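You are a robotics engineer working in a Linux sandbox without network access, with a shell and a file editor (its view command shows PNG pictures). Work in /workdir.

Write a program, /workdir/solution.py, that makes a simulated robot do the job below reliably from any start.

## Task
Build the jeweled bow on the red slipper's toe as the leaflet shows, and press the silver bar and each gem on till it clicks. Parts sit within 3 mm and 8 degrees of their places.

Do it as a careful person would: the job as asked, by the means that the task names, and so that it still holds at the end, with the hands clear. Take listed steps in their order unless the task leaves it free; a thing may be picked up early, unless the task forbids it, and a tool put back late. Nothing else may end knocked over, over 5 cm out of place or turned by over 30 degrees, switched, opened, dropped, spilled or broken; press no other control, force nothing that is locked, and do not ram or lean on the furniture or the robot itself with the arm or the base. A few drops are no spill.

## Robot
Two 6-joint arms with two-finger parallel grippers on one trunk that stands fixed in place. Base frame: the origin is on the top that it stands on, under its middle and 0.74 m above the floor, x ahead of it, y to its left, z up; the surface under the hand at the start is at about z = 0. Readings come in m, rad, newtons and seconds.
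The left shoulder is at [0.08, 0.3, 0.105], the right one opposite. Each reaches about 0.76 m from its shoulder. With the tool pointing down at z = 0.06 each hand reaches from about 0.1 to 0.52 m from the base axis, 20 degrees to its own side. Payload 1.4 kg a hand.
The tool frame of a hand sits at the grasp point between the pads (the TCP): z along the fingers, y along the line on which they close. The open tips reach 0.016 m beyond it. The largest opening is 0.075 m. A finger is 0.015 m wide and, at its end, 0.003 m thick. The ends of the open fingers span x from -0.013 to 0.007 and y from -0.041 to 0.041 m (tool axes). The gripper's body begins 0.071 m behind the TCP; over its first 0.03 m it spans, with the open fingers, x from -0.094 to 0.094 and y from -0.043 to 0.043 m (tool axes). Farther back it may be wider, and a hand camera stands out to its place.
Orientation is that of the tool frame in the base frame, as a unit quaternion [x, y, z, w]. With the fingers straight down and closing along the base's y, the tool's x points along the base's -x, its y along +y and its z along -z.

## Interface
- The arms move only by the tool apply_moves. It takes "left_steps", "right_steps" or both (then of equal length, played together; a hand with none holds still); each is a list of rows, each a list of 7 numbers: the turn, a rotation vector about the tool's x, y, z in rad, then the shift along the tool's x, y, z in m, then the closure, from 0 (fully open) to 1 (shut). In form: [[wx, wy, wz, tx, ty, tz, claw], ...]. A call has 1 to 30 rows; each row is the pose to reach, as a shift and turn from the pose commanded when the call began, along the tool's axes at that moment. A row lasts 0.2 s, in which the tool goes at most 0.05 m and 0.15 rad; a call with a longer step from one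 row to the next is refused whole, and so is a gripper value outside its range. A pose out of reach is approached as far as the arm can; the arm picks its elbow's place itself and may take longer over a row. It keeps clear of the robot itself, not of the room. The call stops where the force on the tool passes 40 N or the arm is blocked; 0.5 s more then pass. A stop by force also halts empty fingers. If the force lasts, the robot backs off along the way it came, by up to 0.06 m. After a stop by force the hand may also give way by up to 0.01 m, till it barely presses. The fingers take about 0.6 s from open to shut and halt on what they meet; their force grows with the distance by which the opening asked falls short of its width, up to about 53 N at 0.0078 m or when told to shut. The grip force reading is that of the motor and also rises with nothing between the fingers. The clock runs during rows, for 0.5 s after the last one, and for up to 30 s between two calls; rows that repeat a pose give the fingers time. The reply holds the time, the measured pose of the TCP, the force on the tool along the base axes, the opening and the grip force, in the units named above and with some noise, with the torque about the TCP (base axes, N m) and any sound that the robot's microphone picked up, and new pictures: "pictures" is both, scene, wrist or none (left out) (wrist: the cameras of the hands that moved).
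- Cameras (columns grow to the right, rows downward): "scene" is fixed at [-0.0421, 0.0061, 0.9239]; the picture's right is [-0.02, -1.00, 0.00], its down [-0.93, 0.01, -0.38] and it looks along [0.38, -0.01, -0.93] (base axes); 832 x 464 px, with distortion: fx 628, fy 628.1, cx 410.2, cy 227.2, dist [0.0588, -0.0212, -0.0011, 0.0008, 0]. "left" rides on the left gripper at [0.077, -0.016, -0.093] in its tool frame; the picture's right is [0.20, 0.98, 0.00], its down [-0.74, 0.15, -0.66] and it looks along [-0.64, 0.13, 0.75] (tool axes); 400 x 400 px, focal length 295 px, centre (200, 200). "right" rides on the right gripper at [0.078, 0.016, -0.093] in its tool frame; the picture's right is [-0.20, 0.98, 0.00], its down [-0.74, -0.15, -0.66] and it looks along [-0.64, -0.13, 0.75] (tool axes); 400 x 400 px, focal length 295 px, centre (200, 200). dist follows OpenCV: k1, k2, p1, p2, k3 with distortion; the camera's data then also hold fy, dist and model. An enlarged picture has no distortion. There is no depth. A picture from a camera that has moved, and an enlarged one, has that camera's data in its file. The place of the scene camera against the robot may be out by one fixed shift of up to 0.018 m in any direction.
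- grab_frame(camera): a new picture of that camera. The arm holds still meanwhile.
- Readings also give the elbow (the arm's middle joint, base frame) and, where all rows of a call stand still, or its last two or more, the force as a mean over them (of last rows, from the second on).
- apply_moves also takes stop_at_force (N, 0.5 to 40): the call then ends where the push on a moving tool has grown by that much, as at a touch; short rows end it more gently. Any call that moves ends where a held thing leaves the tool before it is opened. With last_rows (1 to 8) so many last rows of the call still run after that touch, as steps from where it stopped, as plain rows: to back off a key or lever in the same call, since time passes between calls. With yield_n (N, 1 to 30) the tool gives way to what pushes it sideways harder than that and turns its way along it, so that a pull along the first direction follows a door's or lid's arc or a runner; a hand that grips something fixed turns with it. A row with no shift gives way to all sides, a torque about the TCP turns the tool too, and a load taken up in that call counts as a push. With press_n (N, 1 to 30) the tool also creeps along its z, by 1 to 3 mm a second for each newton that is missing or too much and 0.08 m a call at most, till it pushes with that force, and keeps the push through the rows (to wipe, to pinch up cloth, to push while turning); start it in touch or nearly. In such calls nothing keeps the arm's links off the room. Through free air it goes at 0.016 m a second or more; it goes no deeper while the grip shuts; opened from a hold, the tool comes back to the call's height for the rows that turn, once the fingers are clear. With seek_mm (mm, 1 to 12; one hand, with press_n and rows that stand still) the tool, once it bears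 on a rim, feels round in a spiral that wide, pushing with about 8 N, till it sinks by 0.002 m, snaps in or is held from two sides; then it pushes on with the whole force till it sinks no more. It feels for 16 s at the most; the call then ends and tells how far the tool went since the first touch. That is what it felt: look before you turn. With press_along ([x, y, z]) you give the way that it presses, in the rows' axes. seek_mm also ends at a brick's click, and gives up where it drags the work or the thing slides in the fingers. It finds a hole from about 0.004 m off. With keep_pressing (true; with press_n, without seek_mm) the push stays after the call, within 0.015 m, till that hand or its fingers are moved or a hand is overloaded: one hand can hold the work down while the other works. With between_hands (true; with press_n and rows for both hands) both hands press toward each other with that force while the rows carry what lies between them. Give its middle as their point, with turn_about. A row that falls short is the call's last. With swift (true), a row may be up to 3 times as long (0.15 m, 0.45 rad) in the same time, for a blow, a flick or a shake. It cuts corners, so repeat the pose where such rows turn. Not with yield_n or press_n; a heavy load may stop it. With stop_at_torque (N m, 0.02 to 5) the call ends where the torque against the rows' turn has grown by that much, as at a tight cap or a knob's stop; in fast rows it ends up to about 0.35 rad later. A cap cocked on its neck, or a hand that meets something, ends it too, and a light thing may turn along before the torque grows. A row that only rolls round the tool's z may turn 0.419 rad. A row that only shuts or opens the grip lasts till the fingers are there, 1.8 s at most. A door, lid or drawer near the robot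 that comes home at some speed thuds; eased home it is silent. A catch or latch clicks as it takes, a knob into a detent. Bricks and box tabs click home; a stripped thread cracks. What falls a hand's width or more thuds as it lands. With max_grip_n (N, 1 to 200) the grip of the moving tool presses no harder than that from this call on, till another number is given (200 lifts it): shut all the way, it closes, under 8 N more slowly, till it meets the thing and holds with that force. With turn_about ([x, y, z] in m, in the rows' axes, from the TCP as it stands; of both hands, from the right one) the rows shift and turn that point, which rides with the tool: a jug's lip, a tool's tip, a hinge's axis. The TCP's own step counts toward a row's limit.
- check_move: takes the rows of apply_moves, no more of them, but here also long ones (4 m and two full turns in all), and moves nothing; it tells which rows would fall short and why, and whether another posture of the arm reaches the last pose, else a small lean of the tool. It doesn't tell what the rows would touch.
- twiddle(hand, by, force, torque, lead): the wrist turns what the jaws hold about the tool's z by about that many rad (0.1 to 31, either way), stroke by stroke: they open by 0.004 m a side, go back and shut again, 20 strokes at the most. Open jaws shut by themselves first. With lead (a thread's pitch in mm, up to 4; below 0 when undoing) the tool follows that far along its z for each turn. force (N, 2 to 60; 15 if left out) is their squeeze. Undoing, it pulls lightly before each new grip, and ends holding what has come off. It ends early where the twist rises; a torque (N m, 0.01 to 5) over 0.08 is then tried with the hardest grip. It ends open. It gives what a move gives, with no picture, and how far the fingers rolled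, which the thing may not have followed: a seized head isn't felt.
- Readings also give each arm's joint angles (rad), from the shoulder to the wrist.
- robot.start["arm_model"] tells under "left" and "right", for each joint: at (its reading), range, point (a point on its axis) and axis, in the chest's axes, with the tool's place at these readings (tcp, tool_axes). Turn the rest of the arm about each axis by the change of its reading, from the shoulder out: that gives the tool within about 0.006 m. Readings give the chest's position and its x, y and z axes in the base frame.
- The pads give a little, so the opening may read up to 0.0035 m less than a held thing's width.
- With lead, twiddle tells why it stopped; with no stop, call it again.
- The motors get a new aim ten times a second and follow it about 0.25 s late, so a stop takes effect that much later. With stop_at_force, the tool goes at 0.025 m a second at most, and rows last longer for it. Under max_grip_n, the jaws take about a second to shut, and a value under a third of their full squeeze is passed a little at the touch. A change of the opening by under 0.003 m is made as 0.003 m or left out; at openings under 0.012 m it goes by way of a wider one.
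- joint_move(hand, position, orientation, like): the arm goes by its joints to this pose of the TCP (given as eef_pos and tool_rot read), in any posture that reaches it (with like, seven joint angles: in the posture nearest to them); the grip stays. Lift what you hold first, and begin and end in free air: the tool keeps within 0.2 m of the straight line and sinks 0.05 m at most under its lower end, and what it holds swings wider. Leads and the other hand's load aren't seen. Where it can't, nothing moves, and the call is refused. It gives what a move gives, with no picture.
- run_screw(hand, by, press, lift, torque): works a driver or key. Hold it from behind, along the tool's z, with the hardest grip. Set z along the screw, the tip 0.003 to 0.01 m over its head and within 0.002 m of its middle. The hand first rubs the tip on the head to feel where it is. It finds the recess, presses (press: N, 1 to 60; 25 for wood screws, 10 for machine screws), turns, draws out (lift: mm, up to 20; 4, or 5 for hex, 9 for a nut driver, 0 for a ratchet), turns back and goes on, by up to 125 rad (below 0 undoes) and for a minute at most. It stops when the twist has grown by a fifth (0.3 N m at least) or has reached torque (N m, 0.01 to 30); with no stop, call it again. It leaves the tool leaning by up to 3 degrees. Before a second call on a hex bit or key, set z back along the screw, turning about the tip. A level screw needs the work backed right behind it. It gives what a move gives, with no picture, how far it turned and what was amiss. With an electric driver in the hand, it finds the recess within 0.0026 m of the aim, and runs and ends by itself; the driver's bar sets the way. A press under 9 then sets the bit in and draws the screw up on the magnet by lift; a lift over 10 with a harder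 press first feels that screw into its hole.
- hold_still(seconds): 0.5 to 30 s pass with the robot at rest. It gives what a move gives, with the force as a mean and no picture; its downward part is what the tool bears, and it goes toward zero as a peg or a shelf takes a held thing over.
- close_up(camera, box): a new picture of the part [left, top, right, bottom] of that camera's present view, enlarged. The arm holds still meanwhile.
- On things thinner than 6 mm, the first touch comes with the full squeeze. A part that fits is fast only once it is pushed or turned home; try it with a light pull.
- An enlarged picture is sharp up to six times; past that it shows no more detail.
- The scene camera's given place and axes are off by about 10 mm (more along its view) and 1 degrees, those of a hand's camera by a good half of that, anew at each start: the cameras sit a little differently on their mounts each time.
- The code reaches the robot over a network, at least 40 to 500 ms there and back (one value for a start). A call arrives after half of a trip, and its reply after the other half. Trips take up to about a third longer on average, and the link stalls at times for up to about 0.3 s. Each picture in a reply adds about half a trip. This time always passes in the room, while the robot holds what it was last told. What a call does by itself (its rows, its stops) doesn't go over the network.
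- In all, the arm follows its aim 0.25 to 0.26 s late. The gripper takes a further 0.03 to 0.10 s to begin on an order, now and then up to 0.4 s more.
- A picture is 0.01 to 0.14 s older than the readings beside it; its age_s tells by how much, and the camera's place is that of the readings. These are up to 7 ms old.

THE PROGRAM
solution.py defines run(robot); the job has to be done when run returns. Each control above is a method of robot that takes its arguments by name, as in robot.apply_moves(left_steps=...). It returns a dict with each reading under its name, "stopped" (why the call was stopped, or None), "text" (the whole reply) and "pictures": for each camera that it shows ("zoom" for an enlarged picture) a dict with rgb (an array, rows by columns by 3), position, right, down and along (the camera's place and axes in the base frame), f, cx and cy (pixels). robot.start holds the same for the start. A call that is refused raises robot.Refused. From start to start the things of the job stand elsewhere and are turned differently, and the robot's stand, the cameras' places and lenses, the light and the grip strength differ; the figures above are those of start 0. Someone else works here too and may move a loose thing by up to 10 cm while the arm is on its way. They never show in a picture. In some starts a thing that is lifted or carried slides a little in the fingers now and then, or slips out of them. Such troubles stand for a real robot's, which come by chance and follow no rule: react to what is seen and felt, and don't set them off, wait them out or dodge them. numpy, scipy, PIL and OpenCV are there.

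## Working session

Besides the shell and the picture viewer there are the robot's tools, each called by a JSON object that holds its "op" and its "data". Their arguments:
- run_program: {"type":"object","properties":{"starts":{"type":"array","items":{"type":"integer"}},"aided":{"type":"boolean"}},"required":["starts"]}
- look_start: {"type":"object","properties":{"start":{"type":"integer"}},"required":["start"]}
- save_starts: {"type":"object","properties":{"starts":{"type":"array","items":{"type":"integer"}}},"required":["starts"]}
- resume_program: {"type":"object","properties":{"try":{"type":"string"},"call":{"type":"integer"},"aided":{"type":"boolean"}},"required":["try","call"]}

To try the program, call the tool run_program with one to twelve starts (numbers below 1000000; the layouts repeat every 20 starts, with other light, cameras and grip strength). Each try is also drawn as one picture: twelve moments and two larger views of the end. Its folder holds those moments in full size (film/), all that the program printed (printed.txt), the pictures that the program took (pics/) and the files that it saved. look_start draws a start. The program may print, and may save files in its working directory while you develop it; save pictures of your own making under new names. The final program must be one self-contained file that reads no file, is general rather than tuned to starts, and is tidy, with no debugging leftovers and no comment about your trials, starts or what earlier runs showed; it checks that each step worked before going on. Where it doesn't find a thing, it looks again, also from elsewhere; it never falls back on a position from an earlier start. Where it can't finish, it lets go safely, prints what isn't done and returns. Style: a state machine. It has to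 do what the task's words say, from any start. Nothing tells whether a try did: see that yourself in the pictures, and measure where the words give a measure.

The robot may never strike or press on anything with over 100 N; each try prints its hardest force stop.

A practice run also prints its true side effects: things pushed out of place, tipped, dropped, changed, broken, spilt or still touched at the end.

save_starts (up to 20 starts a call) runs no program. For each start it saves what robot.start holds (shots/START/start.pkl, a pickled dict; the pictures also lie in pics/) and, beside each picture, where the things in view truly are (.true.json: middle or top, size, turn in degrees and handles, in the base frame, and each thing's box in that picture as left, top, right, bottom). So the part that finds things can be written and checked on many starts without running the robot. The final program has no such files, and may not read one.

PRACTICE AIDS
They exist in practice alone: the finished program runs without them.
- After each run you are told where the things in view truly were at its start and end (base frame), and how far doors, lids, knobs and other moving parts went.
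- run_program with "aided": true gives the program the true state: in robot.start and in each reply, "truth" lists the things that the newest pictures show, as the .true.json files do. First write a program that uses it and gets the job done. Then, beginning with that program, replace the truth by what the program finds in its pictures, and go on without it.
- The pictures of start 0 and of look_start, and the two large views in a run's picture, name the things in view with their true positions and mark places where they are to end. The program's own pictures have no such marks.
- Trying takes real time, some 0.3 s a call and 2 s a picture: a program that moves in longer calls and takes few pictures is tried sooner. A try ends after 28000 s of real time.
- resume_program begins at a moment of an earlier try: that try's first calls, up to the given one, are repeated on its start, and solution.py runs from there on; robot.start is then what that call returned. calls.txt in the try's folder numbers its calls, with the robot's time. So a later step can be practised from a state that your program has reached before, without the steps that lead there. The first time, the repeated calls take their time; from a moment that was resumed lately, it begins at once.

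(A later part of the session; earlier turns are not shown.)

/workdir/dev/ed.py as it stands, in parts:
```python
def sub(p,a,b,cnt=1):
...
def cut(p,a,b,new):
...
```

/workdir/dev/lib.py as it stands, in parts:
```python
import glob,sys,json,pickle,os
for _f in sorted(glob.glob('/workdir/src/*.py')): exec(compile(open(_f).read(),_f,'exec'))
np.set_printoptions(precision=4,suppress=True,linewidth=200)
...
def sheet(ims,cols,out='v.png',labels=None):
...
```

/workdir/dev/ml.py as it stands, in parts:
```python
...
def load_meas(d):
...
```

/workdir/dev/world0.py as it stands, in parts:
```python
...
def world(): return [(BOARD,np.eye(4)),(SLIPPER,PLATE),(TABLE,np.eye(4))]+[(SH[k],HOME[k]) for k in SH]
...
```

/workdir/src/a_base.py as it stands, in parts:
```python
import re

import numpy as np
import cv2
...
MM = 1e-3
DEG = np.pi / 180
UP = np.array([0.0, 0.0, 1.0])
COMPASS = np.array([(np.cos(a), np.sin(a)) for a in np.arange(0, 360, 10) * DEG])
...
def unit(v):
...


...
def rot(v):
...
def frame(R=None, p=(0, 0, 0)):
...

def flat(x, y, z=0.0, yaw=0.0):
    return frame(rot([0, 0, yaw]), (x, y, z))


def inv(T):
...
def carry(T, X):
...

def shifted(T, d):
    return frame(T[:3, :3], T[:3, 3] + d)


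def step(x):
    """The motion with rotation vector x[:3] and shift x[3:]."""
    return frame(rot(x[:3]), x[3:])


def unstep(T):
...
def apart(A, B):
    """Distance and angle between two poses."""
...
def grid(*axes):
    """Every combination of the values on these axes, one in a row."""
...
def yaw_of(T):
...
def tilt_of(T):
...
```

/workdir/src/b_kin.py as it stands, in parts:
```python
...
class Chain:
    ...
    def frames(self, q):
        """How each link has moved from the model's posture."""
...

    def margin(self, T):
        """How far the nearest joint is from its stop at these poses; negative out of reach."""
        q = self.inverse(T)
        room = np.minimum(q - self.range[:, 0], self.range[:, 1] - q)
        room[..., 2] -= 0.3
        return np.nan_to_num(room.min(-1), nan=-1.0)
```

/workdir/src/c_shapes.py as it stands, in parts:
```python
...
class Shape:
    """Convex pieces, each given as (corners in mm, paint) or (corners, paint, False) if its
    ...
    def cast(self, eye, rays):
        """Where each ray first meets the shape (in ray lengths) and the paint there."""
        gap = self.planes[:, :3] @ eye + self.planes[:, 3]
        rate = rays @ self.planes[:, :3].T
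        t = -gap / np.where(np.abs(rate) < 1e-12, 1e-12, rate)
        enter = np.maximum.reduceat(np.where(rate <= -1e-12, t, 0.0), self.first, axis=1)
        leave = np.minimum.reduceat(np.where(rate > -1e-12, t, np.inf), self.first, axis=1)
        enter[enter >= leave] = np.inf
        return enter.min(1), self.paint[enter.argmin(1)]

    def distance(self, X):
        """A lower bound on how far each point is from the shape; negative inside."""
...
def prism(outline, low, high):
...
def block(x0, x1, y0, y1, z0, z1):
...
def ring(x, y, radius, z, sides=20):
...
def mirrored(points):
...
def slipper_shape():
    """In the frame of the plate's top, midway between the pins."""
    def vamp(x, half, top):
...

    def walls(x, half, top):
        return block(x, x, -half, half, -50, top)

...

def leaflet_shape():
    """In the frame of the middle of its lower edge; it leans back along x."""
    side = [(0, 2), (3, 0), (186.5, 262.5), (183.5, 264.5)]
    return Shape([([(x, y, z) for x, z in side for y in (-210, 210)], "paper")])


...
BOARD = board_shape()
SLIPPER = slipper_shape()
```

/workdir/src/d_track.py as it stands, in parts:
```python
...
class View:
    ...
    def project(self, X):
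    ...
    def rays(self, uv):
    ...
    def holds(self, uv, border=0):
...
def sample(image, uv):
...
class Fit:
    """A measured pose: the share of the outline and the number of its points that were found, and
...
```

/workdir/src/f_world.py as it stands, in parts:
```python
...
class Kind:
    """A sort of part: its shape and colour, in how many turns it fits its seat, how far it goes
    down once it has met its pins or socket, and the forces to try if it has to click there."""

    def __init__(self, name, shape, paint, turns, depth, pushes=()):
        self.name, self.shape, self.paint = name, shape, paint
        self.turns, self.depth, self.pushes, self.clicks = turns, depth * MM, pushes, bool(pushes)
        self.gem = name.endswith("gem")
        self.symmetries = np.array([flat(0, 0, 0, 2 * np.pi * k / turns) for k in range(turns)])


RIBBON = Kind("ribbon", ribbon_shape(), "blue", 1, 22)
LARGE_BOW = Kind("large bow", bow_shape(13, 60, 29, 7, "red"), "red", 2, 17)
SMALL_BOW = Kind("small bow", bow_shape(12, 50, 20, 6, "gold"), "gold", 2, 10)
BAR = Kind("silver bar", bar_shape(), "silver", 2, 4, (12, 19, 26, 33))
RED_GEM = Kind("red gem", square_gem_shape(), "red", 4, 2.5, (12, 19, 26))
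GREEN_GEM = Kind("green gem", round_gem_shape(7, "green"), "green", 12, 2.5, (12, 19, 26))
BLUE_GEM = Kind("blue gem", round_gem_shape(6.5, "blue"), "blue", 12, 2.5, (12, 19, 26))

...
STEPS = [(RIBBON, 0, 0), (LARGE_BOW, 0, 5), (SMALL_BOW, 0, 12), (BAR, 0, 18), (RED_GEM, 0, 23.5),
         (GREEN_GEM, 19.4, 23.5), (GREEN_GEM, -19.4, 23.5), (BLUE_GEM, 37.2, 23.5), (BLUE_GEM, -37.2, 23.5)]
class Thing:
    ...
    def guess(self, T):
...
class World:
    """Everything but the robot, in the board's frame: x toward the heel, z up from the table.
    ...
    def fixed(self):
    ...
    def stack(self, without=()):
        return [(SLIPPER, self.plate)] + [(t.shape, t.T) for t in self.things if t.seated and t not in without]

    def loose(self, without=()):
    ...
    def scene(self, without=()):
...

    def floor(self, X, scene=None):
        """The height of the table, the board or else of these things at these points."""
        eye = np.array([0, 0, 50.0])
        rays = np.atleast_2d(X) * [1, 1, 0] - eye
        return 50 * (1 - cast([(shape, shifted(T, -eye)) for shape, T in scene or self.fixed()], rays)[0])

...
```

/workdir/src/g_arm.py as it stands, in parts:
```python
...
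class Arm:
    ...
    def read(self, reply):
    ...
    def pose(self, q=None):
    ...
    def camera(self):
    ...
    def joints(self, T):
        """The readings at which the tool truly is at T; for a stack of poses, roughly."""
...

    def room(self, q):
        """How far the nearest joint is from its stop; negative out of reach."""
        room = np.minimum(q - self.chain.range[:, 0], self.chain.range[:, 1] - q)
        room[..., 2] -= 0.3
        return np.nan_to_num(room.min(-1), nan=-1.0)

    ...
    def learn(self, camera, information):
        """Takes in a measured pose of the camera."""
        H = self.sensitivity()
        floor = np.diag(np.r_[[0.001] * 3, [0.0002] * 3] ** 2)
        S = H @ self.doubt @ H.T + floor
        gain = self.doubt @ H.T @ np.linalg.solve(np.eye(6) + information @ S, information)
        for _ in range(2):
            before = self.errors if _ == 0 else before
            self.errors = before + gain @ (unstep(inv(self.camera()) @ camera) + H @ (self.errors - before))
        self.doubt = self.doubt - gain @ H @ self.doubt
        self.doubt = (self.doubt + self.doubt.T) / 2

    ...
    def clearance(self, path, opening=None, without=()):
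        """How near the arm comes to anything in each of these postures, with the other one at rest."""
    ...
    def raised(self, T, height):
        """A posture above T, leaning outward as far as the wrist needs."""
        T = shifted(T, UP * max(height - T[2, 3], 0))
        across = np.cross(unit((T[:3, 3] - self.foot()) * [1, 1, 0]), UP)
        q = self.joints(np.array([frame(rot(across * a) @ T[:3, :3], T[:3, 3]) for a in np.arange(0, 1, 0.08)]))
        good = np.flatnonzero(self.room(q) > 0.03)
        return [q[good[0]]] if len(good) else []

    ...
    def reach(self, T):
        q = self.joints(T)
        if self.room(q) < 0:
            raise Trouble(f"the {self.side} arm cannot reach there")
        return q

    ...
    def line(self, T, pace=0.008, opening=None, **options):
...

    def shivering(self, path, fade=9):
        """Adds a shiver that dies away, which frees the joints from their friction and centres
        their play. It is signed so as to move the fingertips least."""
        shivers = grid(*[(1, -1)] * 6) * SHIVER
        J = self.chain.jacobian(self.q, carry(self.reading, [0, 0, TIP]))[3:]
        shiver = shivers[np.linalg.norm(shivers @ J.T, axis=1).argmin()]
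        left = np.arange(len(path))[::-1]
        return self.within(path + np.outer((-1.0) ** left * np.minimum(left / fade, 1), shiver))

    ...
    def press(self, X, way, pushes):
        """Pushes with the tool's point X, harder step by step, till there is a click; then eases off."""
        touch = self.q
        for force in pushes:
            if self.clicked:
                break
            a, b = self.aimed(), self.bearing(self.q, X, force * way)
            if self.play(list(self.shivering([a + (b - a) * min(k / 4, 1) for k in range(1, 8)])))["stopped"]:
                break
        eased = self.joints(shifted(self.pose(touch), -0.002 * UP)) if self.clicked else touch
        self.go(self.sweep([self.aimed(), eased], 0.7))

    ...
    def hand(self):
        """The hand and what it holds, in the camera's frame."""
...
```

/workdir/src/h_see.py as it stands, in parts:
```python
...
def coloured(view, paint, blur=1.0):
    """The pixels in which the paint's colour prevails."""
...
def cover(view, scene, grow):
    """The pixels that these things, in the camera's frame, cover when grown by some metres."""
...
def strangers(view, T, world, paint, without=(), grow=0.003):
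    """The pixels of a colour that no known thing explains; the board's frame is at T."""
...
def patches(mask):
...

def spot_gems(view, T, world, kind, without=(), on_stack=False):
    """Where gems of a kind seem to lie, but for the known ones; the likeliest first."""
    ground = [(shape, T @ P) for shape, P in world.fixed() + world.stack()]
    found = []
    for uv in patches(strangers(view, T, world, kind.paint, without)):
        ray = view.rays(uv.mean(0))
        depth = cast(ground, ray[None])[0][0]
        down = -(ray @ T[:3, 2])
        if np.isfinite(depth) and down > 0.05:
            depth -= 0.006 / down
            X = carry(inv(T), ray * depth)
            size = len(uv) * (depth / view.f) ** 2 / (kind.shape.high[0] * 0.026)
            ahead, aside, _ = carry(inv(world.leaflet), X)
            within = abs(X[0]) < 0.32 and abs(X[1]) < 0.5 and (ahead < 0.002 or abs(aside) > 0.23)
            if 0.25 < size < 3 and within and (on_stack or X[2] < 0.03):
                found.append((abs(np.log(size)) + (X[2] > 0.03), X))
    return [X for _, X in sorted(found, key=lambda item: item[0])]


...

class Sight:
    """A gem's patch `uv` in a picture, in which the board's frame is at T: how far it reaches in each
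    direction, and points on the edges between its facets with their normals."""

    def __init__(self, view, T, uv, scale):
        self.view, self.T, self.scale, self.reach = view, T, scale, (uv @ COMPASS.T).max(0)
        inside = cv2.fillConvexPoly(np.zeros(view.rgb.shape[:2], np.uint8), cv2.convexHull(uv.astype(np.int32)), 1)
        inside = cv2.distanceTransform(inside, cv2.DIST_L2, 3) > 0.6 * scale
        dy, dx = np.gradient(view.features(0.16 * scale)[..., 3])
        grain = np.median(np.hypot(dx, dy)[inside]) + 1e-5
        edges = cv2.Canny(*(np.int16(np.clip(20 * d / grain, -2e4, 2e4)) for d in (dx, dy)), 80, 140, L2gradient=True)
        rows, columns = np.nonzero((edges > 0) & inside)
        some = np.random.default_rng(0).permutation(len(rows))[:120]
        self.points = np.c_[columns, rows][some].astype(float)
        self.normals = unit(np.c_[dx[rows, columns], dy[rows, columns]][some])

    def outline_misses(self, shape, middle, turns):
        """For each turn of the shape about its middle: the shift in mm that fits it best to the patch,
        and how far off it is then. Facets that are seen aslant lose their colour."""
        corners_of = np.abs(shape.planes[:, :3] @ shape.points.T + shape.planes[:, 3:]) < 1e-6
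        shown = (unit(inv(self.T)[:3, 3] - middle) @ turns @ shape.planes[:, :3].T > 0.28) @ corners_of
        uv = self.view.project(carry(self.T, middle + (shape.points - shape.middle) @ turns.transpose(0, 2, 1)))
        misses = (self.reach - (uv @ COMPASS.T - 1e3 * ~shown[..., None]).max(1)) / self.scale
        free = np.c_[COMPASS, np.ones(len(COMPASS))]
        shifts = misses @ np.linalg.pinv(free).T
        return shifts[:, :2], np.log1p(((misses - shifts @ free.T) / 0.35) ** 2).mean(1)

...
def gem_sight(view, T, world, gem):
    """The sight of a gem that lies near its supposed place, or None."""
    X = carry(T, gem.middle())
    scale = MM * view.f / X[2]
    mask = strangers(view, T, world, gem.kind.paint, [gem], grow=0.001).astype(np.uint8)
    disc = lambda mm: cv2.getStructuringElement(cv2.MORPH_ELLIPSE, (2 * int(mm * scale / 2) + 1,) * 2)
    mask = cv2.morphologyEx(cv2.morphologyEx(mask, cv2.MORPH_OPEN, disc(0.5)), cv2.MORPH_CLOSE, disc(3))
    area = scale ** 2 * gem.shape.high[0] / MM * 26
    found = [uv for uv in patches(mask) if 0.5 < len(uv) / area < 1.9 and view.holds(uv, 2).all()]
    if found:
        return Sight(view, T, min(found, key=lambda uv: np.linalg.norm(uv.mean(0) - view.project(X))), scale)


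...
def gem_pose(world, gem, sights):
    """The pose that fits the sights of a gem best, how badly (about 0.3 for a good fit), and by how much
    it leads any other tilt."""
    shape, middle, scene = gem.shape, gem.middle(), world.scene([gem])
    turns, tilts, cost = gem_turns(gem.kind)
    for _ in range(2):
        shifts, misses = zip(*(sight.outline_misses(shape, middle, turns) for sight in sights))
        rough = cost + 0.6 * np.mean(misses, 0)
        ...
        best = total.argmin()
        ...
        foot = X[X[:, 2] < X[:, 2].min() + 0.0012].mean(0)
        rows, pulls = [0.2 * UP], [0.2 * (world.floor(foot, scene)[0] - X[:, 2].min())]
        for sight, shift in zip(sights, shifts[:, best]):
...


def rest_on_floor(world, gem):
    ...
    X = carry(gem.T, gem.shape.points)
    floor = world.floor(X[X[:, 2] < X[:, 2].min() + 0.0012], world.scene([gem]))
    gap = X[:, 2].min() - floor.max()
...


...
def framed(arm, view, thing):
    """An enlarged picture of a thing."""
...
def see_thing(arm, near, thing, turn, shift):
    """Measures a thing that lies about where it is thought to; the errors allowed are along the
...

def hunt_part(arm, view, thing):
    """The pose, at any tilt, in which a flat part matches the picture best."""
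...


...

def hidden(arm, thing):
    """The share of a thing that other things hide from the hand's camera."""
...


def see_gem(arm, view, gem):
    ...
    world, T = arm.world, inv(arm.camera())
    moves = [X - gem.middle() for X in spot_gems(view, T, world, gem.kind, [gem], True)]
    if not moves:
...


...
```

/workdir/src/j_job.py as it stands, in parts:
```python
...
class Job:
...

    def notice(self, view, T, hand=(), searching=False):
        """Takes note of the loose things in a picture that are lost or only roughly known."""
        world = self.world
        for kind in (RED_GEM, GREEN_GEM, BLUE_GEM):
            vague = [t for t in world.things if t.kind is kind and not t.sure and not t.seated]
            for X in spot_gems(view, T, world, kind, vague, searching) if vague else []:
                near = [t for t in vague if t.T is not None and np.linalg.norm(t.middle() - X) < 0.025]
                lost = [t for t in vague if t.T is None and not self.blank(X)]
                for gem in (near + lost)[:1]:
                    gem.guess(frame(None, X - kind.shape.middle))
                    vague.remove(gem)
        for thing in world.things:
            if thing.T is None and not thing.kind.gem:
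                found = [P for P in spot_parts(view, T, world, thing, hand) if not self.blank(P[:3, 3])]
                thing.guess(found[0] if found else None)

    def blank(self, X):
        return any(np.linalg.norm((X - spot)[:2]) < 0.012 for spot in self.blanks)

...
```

```bash
cd /workdir && cat dev/ed.py && cat > /tmp/e1.py <<'E'
exec(open('/workdir/dev/ed.py').read())
S='/workdir/src/'
# --- base
sub(S+'a_base.py','''def shifted(T, d):
    return frame(T[:3, :3], T[:3, 3] + d)
''','''def shifted(T, d):
    T = T.copy()
    T[..., :3, 3] += d
    return T


def lifted(T, height):
    return shifted(T, np.multiply.outer(height, UP))
''')
sub(S+'a_base.py','import re\n','import re\nfrom functools import lru_cache\n')
s=open(S+'b_kin.py').read(); s=s[:s.index('\n    def margin(self, T):')]; open(S+'b_kin.py','w').write(s+'\n')
# --- shapes
sub(S+'c_shapes.py','gap = self.planes[:, :3] @ eye + self.planes[:, 3]','gap = eye @ self.planes[:, :3].T + self.planes[:, 3]')
s=open(S+'c_shapes.py').read()
a=s.index('    def walls(x, half, top):'); b=s.index('def leaflet_shape')
s=s[:a]+'''    toe = vamp(-51, 6, -35) + vamp(-43, 19, -26) + vamp(-26, 30, -16) + vamp(-6, 38, -8) + vamp(20, 41, -4)
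    cuts = [block(x, x, inner, outer, -50, top) for x, inner, outer, top in (
        (20, 15, 40, -7), (35, 29.5, 38, -8), (80, 25.5, 33, -6), (125, 20, 28, 8), (160, 8, 20, 14), (176, 0, 7, 15))]
    walls = [a + b for a, b in zip(cuts, cuts[1:])]
    pins = [ring(0, y, 2.5, 0) + ring(0, y, 2.5, 20.5) + ring(0, y, 1.2, 22) for y in (11, -11)]
    return Shape([(toe, "red", False), (block(-10.8, 10.8, -18, 18, -14, -0.3), "silver")]
                 + [(p, "silver") for p in pins] + [(w, "other", False) for w in walls + [mirrored(w) for w in walls]])


'''+s[b:]
s=s.replace('SLIPPER = slipper_shape()\n','''SLIPPER = slipper_shape()
INSOLE = Shape([(prism([(20, -38), (20, 38), (125, 25), (170, 9), (170, -9), (125, -25)], -50, -45), "other", False)])
''')
open(S+'c_shapes.py','w').write(s)
# --- world
sub(S+'f_world.py','''        return [(SLIPPER, self.plate)] + [(t.shape, t.T) for t in self.things if t.seated and t not in without]
''','''        seated = [(t.shape, t.T) for t in self.things if t.seated and t not in without]
        return [(SLIPPER, self.plate), (INSOLE, self.plate)] + seated
''')
s=open(S+'f_world.py').read(); a=s.index('    def floor(self')
s=s[:a]+'''    def floor(self, X, below=0.1, scene=None):
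        """The height of the table, the board or else of these things at these points, looking down
        from the height `below`."""
        eyes = np.atleast_2d(X) * [1, 1, 0] + UP * below
        drops = [shape.cast(carry(inv(T), eyes), -T[2:3, :3])[0] for shape, T in scene or self.fixed()]
        return below - np.min(drops, 0)

    def in_slipper(self, X):
        return INSOLE.distance(carry(inv(self.plate), [X]))[0] < 0.011

    def support(self, thing):
        """The height at which a flat part would lie if it were level, and whether it would stay so."""
        X = grid(*[np.arange(-0.06, 0.061, 0.002)] * 2, [0.0048])
        X = carry(thing.T, X[thing.shape.distance(X) < 0])
        heights = self.floor(X, X[:, 2].max() + 0.015, self.scene([thing]))
        reach = (X[heights > heights.max() - 0.0005] - X.mean(0))[:, :2] @ COMPASS.T
        return heights.max(), reach.max(0).min() > 0.002
'''
open(S+'f_world.py','w').write(s)
# --- arm
sub(S+'g_arm.py','''    def room(self, q):
        """How far the nearest joint is from its stop; negative out of reach."""
        room = np.minimum(q - self.chain.range[:, 0], self.chain.range[:, 1] - q)
        room[..., 2] -= 0.3
''','''    def room(self, q, spare=0.3):
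        """How far the nearest joint is from its stop, with some to spare at the elbow; negative out of reach."""
        room = np.minimum(q - self.chain.range[:, 0], self.chain.range[:, 1] - q)
        room[..., 2] -= spare
''')
sub(S+'g_arm.py','''        if self.room(q) < 0:
            raise''','''        if self.room(q, 0.1) < 0:
            raise''')
sub(S+'g_arm.py','''    def shivering(self''','''    def withdraw(self, distance):
        """Backs away from what is near: straight up, unless another way is freer."""
        T, best = self.pose(), (-np.inf, None)
        for way in unit([UP, -T[:3, 2]] + [(*c, h) for h in (1.5, 0.5) for c in COMPASS[::4]]):
            path = self.joints(np.array([shifted(T, way * distance * s) for s in (0.15, 0.35, 0.65, 1)]))
            if self.room(path, 0.15).min() > 0:
                merit = np.minimum(self.clearance(path), 0.002).mean() + 0.002 * way[2]
                best = max(best, (merit, shifted(T, way * distance)), key=lambda item: item[0])
        if best[1] is not None:
            self.line(best[1], 0.005)

    def shivering(self''')
sub(S+'g_arm.py','''        for _ in range(2):
            before = self.errors if _ == 0 else before
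''','''        before = self.errors
        for _ in range(2):
''')
sub(S+'g_arm.py','T = shifted(T, UP * max(height - T[2, 3], 0))','T = lifted(T, max(height - T[2, 3], 0))')
sub(S+'g_arm.py','self.joints(shifted(self.pose(touch), -0.002 * UP))','self.joints(lifted(self.pose(touch), -0.002))')
E
python3 /tmp/e1.py
```

```text
def sub(p,a,b,cnt=1):
    p='/workdir/'+p; s=open(p).read(); assert a in s,(p,a); open(p,'w').write(s.replace(a,b,cnt))
def cut(p,a,b,new):
    p='/workdir/'+p; s=open(p).read(); i=s.index(a); j=s.index(b,i) if b else len(s); open(p,'w').write(s[:i]+new+s[j:])Traceback (most recent call last):
  File "/tmp/e1.py", line 4, in <module>
    sub(S+'a_base.py','''def shifted(T, d):
    ~~~^^^^^^^^^^^^^^^^^^^^^^^^^^^^^^^^^^^^
        return frame(T[:3, :3], T[:3, 3] + d)
        ^^^^^^^^^^^^^^^^^^^^^^^^^^^^^^^^^^^^^
    ...<7 lines>...
        return shifted(T, np.multiply.outer(height, UP))
        ^^^^^^^^^^^^^^^^^^^^^^^^^^^^^^^^^^^^^^^^^^^^^^^^
    ''')
    ^^^^
  File "<string>", line 2, in sub
FileNotFoundError: [Errno 2] No such file or directory: '/workdir//workdir/src/a_base.py'
```

```bash
cd /workdir && sed -i "s#p='/workdir/'+p#p=__import__('os').path.join('/workdir',p)#" dev/ed.py && python3 /tmp/e1.py && cat > /tmp/e2.py <<'E'
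exec(open('/workdir/dev/ed.py').read())
H='src/h_see.py'
cut(H,'def spot_gems(','class Sight:','''def spot(view, T, world, kind, without=(), anywhere=False, hand=()):
    """Poses in which things of a kind seem to lie, but for the known ones; the likeliest first. Unless
    they may be anywhere, the slipper is passed over."""
    if kind is BAR:
        return spot_bar(view, T, world, without, hand)
    ground, stack = ([(shape, T @ P) for shape, P in scene] for scene in (world.fixed(), world.stack()))
    found = []
    for uv in patches(strangers(view, T, world, kind.paint, without)):
        ray = view.rays(uv.mean(0))
        low, high = (cast(scene, ray[None])[0][0] for scene in (ground, stack))
        down = -(ray @ T[:3, 2])
        if np.isfinite(low) and down > 0.05:
            depth = min(low, high) - 0.006 / down
            X = carry(inv(T), ray * depth)
            size = len(uv) * (depth / view.f) ** 2 / kind.area
            ahead, aside, _ = carry(inv(world.leaflet), X)
            within = abs(X[0]) < 0.32 and abs(X[1]) < 0.5 and (ahead < 0.002 or abs(aside) > 0.23)
            if (0.25 if kind.gem else 0.13) < size < 3 and within and (anywhere or low < high):
                found.append((abs(np.log(size)) + (high < low), frame(None, X - kind.shape.middle)))
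    return [P for _, P in sorted(found, key=lambda item: item[0])]


def spot_bar(view, T, world, without, hand):
    """Level poses in which the bar fits what is colourless but not plain; the likeliest first."""
    xs, ys, near = (np.arange(-r, r + MM, 2 * MM) for r in (0.26, 0.44, 0.06))
    spots = grid(xs, ys, [0.02]).reshape(len(xs), len(ys), 3)
    X = carry(T, spots)
    uv = view.project(X)
    known = cover(view, [(shape, T @ P) for shape, P in world.scene(without)[2:]] + list(hand), 0.004)
    clear = view.holds(uv, 2) & (X[..., 2] > 0.05) & (X[..., 2] < view.f * 2 * MM) & (sample(np.float32(known), uv) == 0)
    features = sample(view.features(0.7), uv)
    plain = cv2.medianBlur(np.uint8(np.clip(features[..., 3] - 4, 0, 2.8) * 90), 31) / 90 + 4
    edges = np.hypot(*np.gradient(features[..., 3])) / 0.08 + np.abs(features[..., 3] - plain) / 0.5
    sign = np.float32(np.minimum(edges, 1) * (np.ptp(features[..., :3], axis=2) < 0.1) * clear)
    yaws, scores = np.arange(0, 180, 5) * DEG, []
    for yaw in yaws:
        gap = BAR.shape.distance(grid(near, near, [0.0048]) @ rot(UP * yaw)).reshape(len(near), -1)
        inside, around = gap < 0.001, (gap > 0.004) & (gap < 0.01)
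        scores.append(cv2.filter2D(sign, -1, inside / inside.sum() - around / around.sum()))
    score, yaw, found = np.max(scores, 0), yaws[np.argmax(scores, 0)], []
    while len(found) < 3 and score.max() > 0.3:
        best = np.unravel_index(score.argmax(), score.shape)
        found.append(frame(rot(UP * yaw[best]), spots[best] - UP * 0.004))
        score[np.linalg.norm(spots - spots[best], axis=2) < 0.04] = 0
    return found


class Blot:
    """The colour of a flat part in a picture, in which the board's frame is at T. Each pixel votes for or
    against the part being there, and less so where something else may hide it."""

    def __init__(self, view, T, world, thing, hand):
        self.view, self.T, self.shape = view, T, thing.shape
        known = cover(view, [(shape, T @ P) for shape, P in world.stack()], 0)
        votes = np.where(coloured(view, thing.kind.paint), 0.0, 0.6 * known - 1) * ~cover(view, hand, 0.002)
        X, self.size = carry(T, thing.middle()), 0
        for uv in patches(strangers(view, T, world, thing.kind.paint, [thing], 0.0015)):
            if np.linalg.norm(uv - view.project(X), axis=1).min() < 0.06 * view.f / X[2]:
                votes[tuple(uv[:, ::-1].astype(int).T)] = 1
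                self.size += len(uv)
        self.votes = {n: cv2.resize(np.float32(votes), None, fx=1 / n, fy=1 / n, interpolation=cv2.INTER_AREA)
                      for n in (1, 2, 4)}

    def match(self, poses, coarse=1):
        """How well the part covers its colour in each pose: 1 at best."""
        C, votes = self.T @ poses, self.votes[coarse]
        pieces = [self.view.project(X @ C[:, :3, :3].transpose(0, 2, 1) + C[:, None, :3, 3]) for X in self.shape.corners]
        pieces = [np.int32(np.clip((uv + 0.5) / coarse - 0.5, -999, 999) * 16) for uv in pieces]
        scores = []
        for outlines in zip(*pieces):
            mask = np.zeros_like(votes)
            for uv in outlines:
                cv2.fillConvexPoly(mask, cv2.convexHull(uv), 1, shift=4)
            scores.append(np.sum(mask * votes))
        return np.array(scores) * coarse ** 2 / max(self.size, 300)


def part_pose(thing, blots):
    """The pose, at any tilt, in which a flat part covers its colour best in these pictures, and how well.
    It is found by many climbs from random poses."""
    rng, middle = np.random.default_rng(0), thing.shape.middle
    match = lambda R, X, coarse: np.mean([blot.match(frames(R, X - R @ middle), coarse) for blot in blots], 0)
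    toward = unit(inv(blots[-1].T)[:3, 3] - thing.middle())
    R = Rotation.from_quat(rng.standard_normal((4000, 4))).as_matrix()
    X = thing.middle() + rng.normal(0, 0.008, (4000, 3)) + np.outer(rng.normal(0, 0.015, 4000), toward)
    R[:200], X[0] = thing.T[:3, :3], thing.middle()
    score = match(R, X, 4)
    for climbers, trials, coarse, strides in ((60, 12, 4, (14, 11, 9, 7, 5)), (8, 25, 2, (6, 4, 3, 3, 2, 2)),
                                              (1, 50, 1, (2, 1.5, 1.5, 1, 1, 0.7, 0.5))):
        best = np.argsort(-score)[:climbers]
        R, X = R[best], X[best]
        for stride in strides:
            x = rng.normal(0, stride, (climbers, trials, 7)) * np.linspace(0, 1, trials)[:, None]
            R = (rot(x[..., :3].reshape(-1, 3) * DEG) @ np.repeat(R, trials, 0))
            X = (X[:, None] + (0.4 * x[..., 3:6] + x[..., 6:] * toward) * MM).reshape(-1, 3)
            score = match(R, X, coarse)
            best = score.reshape(climbers, trials).argmax(1) + trials * np.arange(climbers)
            R, X, score = R[best], X[best], score[best]
    R = R[0] if R[0, 2, 2] > 0 else R[0] * [1, -1, -1]
    return frame(R, X[0] - R @ middle), score[0]


''')
sub(H,'''    def __init__(self, view, T, uv, scale):
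        self.view, self.T, self.scale, self.reach = view, T, scale, (uv @ COMPASS.T).max(0)
''','''    def __init__(self, view, T, uv, scale, mirrored):
        self.view, self.T, self.scale, self.reach = view, T, scale, (uv @ COMPASS.T).max(0)
        self.mirrored = mirrored
''')
sub(H,'''direction, and points on the edges between its facets with their normals."""''','''direction, and points on the edges between its facets with their normals. On the insole the patch
    takes in the gem's mirror image."""''')
sub(H,'''        uv = self.view.project(carry(self.T, middle + (shape.points - shape.middle) @ turns.transpose(0, 2, 1)))
''','''        X = middle + (shape.points - shape.middle) @ turns.transpose(0, 2, 1)
        if self.mirrored:
            X, shown = np.hstack([X, X - 1.6 * (X - X.min(1, keepdims=True)) * UP]), np.hstack([shown, shown])
        uv = self.view.project(carry(self.T, X))
''')
sub(H,'''    found = [uv for uv in patches(mask) if 0.5 < len(uv) / area < 1.9 and view.holds(uv, 2).all()]
    if found:
        return Sight(view, T, min(found, key=lambda uv: np.linalg.norm(uv.mean(0) - view.project(X))), scale)
''','''    inside = world.in_slipper(gem.middle())
    found = [uv for uv in patches(mask) if 0.5 < len(uv) / area < 1.9 + 0.6 * inside and view.holds(uv, 2).all()]
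    if found:
        return Sight(view, T, min(found, key=lambda uv: np.linalg.norm(uv.mean(0) - view.project(X))), scale, inside)
''')
sub(H,"area = scale ** 2 * gem.shape.high[0] / MM * 26","area = gem.kind.area * (scale / MM) ** 2")
sub(H,"world.floor(foot, scene)[0]","world.floor(foot, middle[2] + 0.012, scene)[0]")
sub(H,"X[:, 2].min() + 0.0012], world.scene([gem]))","X[:, 2].min() + 0.0012], X[:, 2].max(), world.scene([gem]))")
cut(H,'def hunt_part(','def hidden(','''def hunt_bar(arm, view, bar):
    """The pose, level or tilted, in which the bar's outline matches the picture best."""
    fits, middle = [], frame(None, bar.shape.middle)
    for T in [bar.T] + spot_bar(view, inv(arm.camera()), arm.world, [bar], arm.hand()):
        for tilt in np.array([(0, 0, 0), (22, 0, 0), (-22, 0, 0), (0, 22, 0), (0, -22, 0)]) * DEG:
            bar.T = T @ middle @ frame(rot(tilt), UP * 0.01 * tilt.any()) @ inv(middle)
            fits.append(see_thing(arm, view, bar, (9, 9, 7), 6))
            if fits[-1].merit > 0.8:
                return fits[-1].T
    return max(fits, key=lambda fit: fit.merit).T


def hunt_part(arm, view, thing):
    """The pose in which a coloured flat part matches this picture and those before, unless it has moved."""
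    T = inv(arm.camera())
    spots = spot(view, T, arm.world, thing.kind, [thing], True)
    if spots and not (thing.sights and thing.plain):
        thing.T = shifted(thing.T, carry(spots[0], thing.shape.middle) - thing.middle())
    thing.sights = thing.sights[-2:] + [Blot(view, T, arm.world, thing, arm.hand())]
    pose, score = part_pose(thing, thing.sights)
    if score < 0.7 and len(thing.sights) > 1:
        alone = part_pose(thing, thing.sights[-1:])
        if alone[1] > score + 0.25:
            pose, thing.sights = alone[0], thing.sights[-1:]
    return pose


def see_part(arm, view, thing):
    """Measures a loose flat part wherever it lies in the picture; tells whether it was found."""
    near, before = framed(arm, view, thing), thing.T
    if thing.level:
        fit = see_thing(arm, near, thing, (0.1, 0.1, 2), (2, 2, 0.1))
        if fit.merit > 0.6:
            thing.T, thing.plain = fit.T, True
            thing.level = arm.world.support(thing)[1]
            return True
    thing.T = (hunt_bar if thing.kind is BAR else hunt_part)(arm, view, thing)
    near = near if apart(before, thing.T)[0] < 0.008 else framed(arm, view, thing)
    fits = [Fit(thing.T), see_thing(arm, near, thing, 4, 2)]
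    height, steady = arm.world.support(thing)
    if steady and tilt_of(fits[1].T) < 12 * DEG:
        thing.T = flat(*fits[1].T[:2, 3], height, yaw_of(fits[1].T))
        fits.append(see_thing(arm, near, thing, (0.1, 0.1, 2), (3, 3, 0.1)))
    merits = [fit.merit for fit in fits]
    if thing.kind is not BAR:
        merits = np.mean([blot.match(np.array([fit.T for fit in fits])) for blot in thing.sights], 0) - 0.15
    best = np.argmax(merits + np.array([0, 0.05, 0.1][:len(fits)]))
    thing.T, thing.level, thing.plain = fits[best].T, best == 2 and fits[2].merit > 0.45, merits[best] > 0.6
    return merits[best] > 0.45


''')
sub(H,'''    moves = [X - gem.middle() for X in spot_gems(view, T, world, gem.kind, [gem], True)]''','''    moves = [carry(P, gem.shape.middle) - gem.middle() for P in spot(view, T, world, gem.kind, [gem], True)]''')
sub('src/a_base.py','''def flat(x, y''','''def frames(R, p):
    T = np.tile(np.eye(4), (len(R), 1, 1))
    T[:, :3, :3], T[:, :3, 3] = R, p
    return T


def flat(x, y''')
W='src/f_world.py'
sub(W,'''its shape and colour, in how many turns it fits its seat, how far it goes
    down once it has met its pins or socket, and the forces to try if it has to click there."""

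    def __init__(self, name, shape, paint, turns, depth, pushes=()):
        self.name, self.shape, self.paint = name, shape, paint
''','''its shape, colour and area from above, in how many turns it fits its seat, how far
    it goes down once it has met its pins or socket, and the forces to try if it has to click there."""

    def __init__(self, name, shape, paint, area, turns, depth, pushes=()):
        self.name, self.shape, self.paint, self.area = name, shape, paint, area * MM ** 2
''')
for a,b in (('"blue", 1, 22','"blue", 2100, 1, 22'),('"red", 2, 17','"red", 4500, 2, 17'),('"gold", 2, 10','"gold", 2900, 2, 10'),('"silver", 2, 4','"silver", 1800, 2, 4'),('"red", 4, 2.5','"red", 208, 4, 2.5'),('"green", 12, 2.5','"green", 182, 12, 2.5'),('"blue", 12, 2.5','"blue", 169, 12, 2.5')): sub(W,a,b)
J='src/j_job.py'
cut(J,'    def notice(self','    def blank(','''    def notice(self, view, T, hand=(), searching=False):
        """Takes note of the loose things in a picture that are lost or only roughly known."""
        for kind in dict.fromkeys(kind for kind, _, _ in STEPS):
            vague = [t for t in self.world.things
                     if t.kind is kind and not t.seated and (t.T is None or kind.gem and not t.sure)]
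            for P in spot(view, T, self.world, kind, vague, searching, hand) if vague else []:
                X = carry(P, kind.shape.middle)
                near = [t for t in vague if t.T is not None and np.linalg.norm(t.middle() - X) < 0.025]
                lost = [t for t in vague if t.T is None and not self.blank(X)]
                for thing in (near + lost)[:1]:
                    thing.guess(P)
                    vague.remove(thing)

''')
E
python3 /tmp/e2.py && python3 build.py && python3 -c "import solution"; cat dev/t16.py; cat dev/world0.py | head -30
```

```text
import sys; sys.path.insert(0,'/workdir/dev')
from replay import *
G=load(src='keep/src_019')
A=G['Arm']; _route=A.route
def route(self,goal,opening):
    try: return _route(self,goal,opening)
    except G['Trouble']:
        print('start,goal',self.clearance([self.q,goal],opening),opening, self.clearance([goal],.022))
        for h in (0.09,.125,.16):
            o=self.raised(self.pose(goal),h)
            print(h,self.clearance(np.linspace(o[0],goal,8),opening).round(4), self.clearance(np.linspace(self.q,o[0],8),opening).round(4))
        raise
A.route=route
J=replay('runs/020_start8',198,G)
exec(open('/workdir/dev/lib.py').read())
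SH=dict(ribbon=ribbon_shape(),large=bow_shape(13,60,29,7,'red'),small=bow_shape(12,50,20,6,'gold'),bar=bar_shape())
HOME=dict(ribbon=flat(-.045,.125,.02),large=flat(.065,.19,.02),small=flat(.075,-.19,.02),bar=flat(-.05,.22,.02,np.pi/2))
PLATE=flat(-.062,0,.062)
def world(): return [(BOARD,np.eye(4)),(SLIPPER,PLATE),(TABLE,np.eye(4))]+[(SH[k],HOME[k]) for k in SH]
BOARDS={s:[t for t in json.load(open(f'/workdir/shots/{s}/pics/000_scene.true.json'))['things'] if 'board' in t['name']][0]['centre'][:2] for s in range(20)}
def scene_view(s):
    p=dict(load_start(s)['pictures']['scene']); K=np.array([[p['f'],0,p['cx']-.5],[0,p['fy'],p['cy']-.5],[0,0,1]])
    p['rgb']=cv2.undistort(np.asarray(p['rgb']),K,np.array(p['dist'])); return View(p)
def truth(s): return json.load(open(f'/workdir/shots/{s}/pics/000_scene.true.json'))['things']
def logview(l):
    v=View(dict(rgb=l['rgb'],f=l['f'],cx=l['centre'][0]+.5,cy=l['centre'][1]+.5,right=[1,0,0],down=[0,1,0],along=[0,0,1],position=[0,0,0])); v.set_white(l['white']); return v
```

```bash
cd /workdir && cat > dev/t20.py <<'E'
exec(open('/workdir/dev/ml.py').read())
import time
def mkworld(m):
    w=World(); w.plate=m['plate']; w.leaflet=m['leaflet']
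    for t,(T,sure,seated) in zip(w.things,m['things']): t.T,t.sure,t.seated=T,sure,seated
    return w
def outline(view,T,shape,P,col=(0,255,0)):
    im=cv2.resize(view.rgb.astype(np.uint8),None,fx=2,fy=2,interpolation=cv2.INTER_CUBIC)
    for a,b in view.project(carry(T@P,shape.ends)): cv2.line(im,tuple(np.int32((a+.5)*2*8)),tuple(np.int32((b+.5)*2*8)),col,1,cv2.LINE_AA,3)
    c=np.clip(np.int32(view.project(carry(T@P,shape.middle))*2)-200,0,400); return im[c[1]:c[1]+400,c[0]:c[0]+400]
if __name__=='__main__':
  ims=[]
  for d,k,ns in (('022_start203',0,(15,18,21)),('022_start203',0,(25,28)),('022_start218',2,(42,45)),('022_start214',2,(70,73)),('022_start216',0,(9,12))):
    M=load_meas('runs/'+d); blots=[]; th=None
    for n in ns:
        m=M[n]; assert m['tag']=='look',(d,n,[(i,x['tag']) for i,x in M.items() if abs(i-n)<3]); w=mkworld(m); t=w.things[k]; v=m['views'][0]; T=m['out']; hand=m['others'][-3:]
        sp=spot(v,T,w,t.kind,[t],True)
        if sp: t.T=shifted(t.T if th is None else th,0)
        if sp: t.T=shifted(t.T,carry(sp[0],t.shape.middle)-t.middle())
        blots.append(Blot(v,T,w,t,hand)); t0=time.time(); P,s=part_pose(t,blots); th=P
        print(d,n,len(sp),'mid',carry(P,t.shape.middle)*1e3,'z',P[:3,2],'tilt %.0f score %.2f'%(tilt_of(P)/DEG,s),[round(b.match(P[None])[0],2) for b in blots],'%.1fs'%(time.time()-t0))
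    ims+=[outline(b.view,b.T,t.shape,P) for b in blots]
  sheet(ims,4)
E
python3 dev/t20.py; grep -n "def sheet" -A8 dev/lib.py
```

```text
022_start203 15 1 mid [-4.92 49.54 23.78] z [0.23 0.76 0.61] tilt 52 score 0.94 [np.float32(0.94)] 0.2s
022_start203 18 1 mid [-14.26  49.14  35.36] z [0.24 0.78 0.58] tilt 54 score 0.96 [np.float32(0.95), np.float32(0.97)] 0.5s
022_start203 21 1 mid [-14.35  49.28  35.89] z [0.24 0.78 0.57] tilt 55 score 0.95 [np.float32(0.96), np.float32(0.96), np.float32(0.94)] 0.7s
022_start203 25 1 mid [-12.97  59.48  26.56] z [-0.03  0.64  0.77] tilt 40 score 0.97 [np.float32(0.97)] 0.2s
022_start203 28 1 mid [-15.5   59.41  30.19] z [-0.06  0.67  0.74] tilt 42 score 0.94 [np.float32(0.95), np.float32(0.94)] 0.5s
022_start218 42 1 mid [-28.4  -37.65  18.81] z [-1.   -0.02  0.06] tilt 87 score 0.59 [np.float32(0.59)] 0.2s
022_start218 45 1 mid [-28.17 -18.15  62.64] z [ 1.   -0.    0.03] tilt 88 score 0.52 [np.float32(0.52), np.float32(0.52)] 0.4s
022_start214 70 1 mid [-21.36 -31.37  59.36] z [0.62 0.2  0.76] tilt 41 score 0.91 [np.float32(0.91)] 0.2s
022_start214 73 1 mid [-22.35 -28.95  56.33] z [0.75 0.18 0.64] tilt 51 score 0.75 [np.float32(0.76), np.float32(0.74)] 0.4s
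022_start216 9 2 mid [  1.88 105.33  18.6 ] z [0.13 0.26 0.96] tilt 17 score 0.95 [np.float32(0.95)] 0.3s
022_start216 12 1 mid [ -0.67 104.85  21.81] z [0.13 0.25 0.96] tilt 16 score 0.94 [np.float32(0.92), np.float32(0.95)] 0.5s
17:def sheet(ims,cols,out='v.png',labels=None):
18-    H=max(i.shape[0] for i in ims); W=max(i.shape[1] for i in ims)
19-    M=np.zeros((H*((len(ims)+cols-1)//cols),W*cols,3),np.uint8)
20-    for k,i in enumerate(ims):
21-        i=np.ascontiguousarray(i)
22-        if labels: cv2.putText(i,str(labels[k]),(3,14),0,.5,(255,0,255),1)
23-        M[(k//cols)*H:(k//cols)*H+i.shape[0],(k%cols)*W:(k%cols)*W+i.shape[1]]=i
24-    Image.fromarray(M).save(out)
25-def wire(im,view,shape,T,scale=2,col=(0,255,255)):
```

View /workdir/v.png

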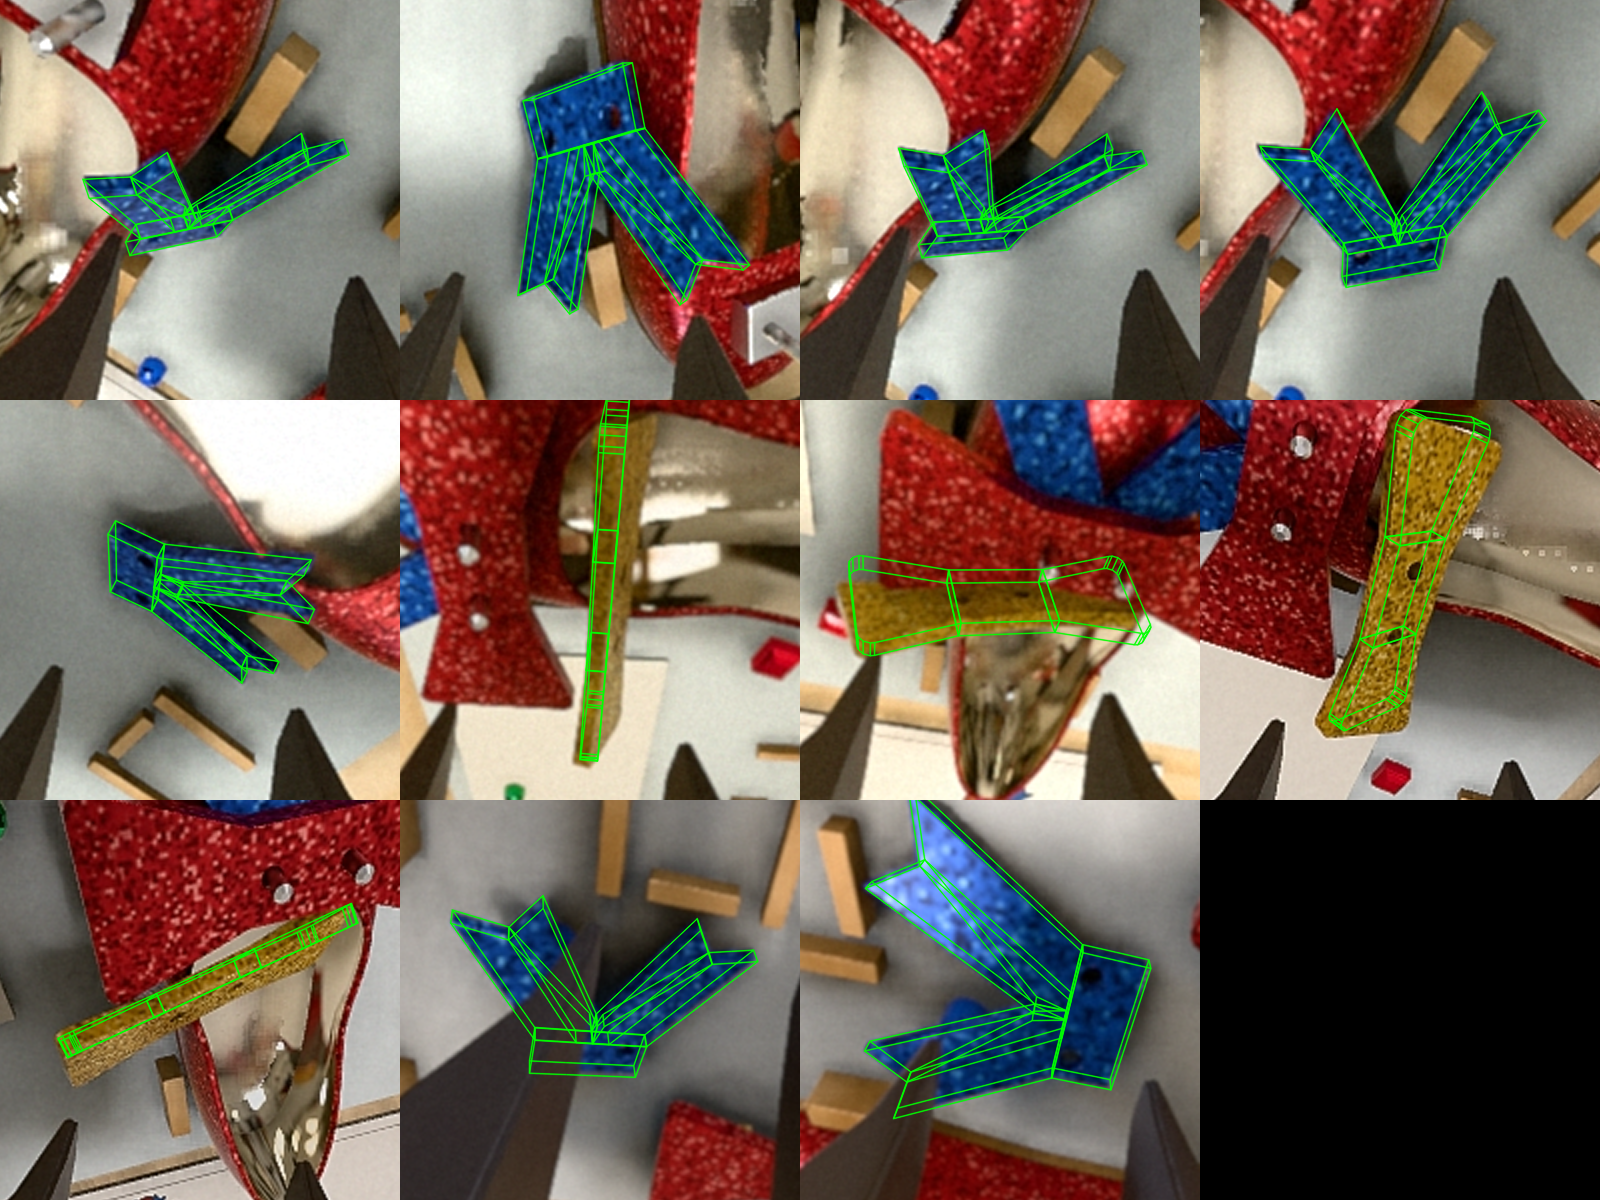

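```bash
cd /workdir && cat > dev/t21.py <<'E'
exec(open('/workdir/dev/ml.py').read())
ims=[]
for d,ns in (('022_start218',(42,45)),('022_start214',(70,73))):
    M=load_meas('runs/'+d)
    for n in ns:
        v=M[n]['views'][0]; r,g,b=np.moveaxis(v.features(1.0)[...,:3],2,0)
        im=(v.rgb*.5).astype(np.uint8); ok=r-g<.22
        for t,c in ((.13,(0,0,255)),(.16,(0,255,255)),(.2,(0,255,0)),(.27,(255,255,0))): im[(g-b>t)&ok]=c
        ims.append(im)
import glob
for d in sorted(glob.glob('runs/021_*')):
    M=load_meas(d); n=[n for n,m in M.items() if m['tag']=='thing' and m['names']==['SMALL_BOW']][0]-1
    v=M[n]['views'][0]; r,g,b=np.moveaxis(v.features(1.0)[...,:3],2,0)
    im=(v.rgb*.5).astype(np.uint8); ok=r-g<.22
    for t,c in ((.13,(0,0,255)),(.16,(0,255,255)),(.2,(0,255,0)),(.27,(255,255,0))): im[(g-b>t)&ok]=c
    ims.append(im)
sheet([cv2.resize(i,(300,300),interpolation=cv2.INTER_AREA) for i in ims],4)
E
python3 dev/t21.py
```

```text
(no output)
```

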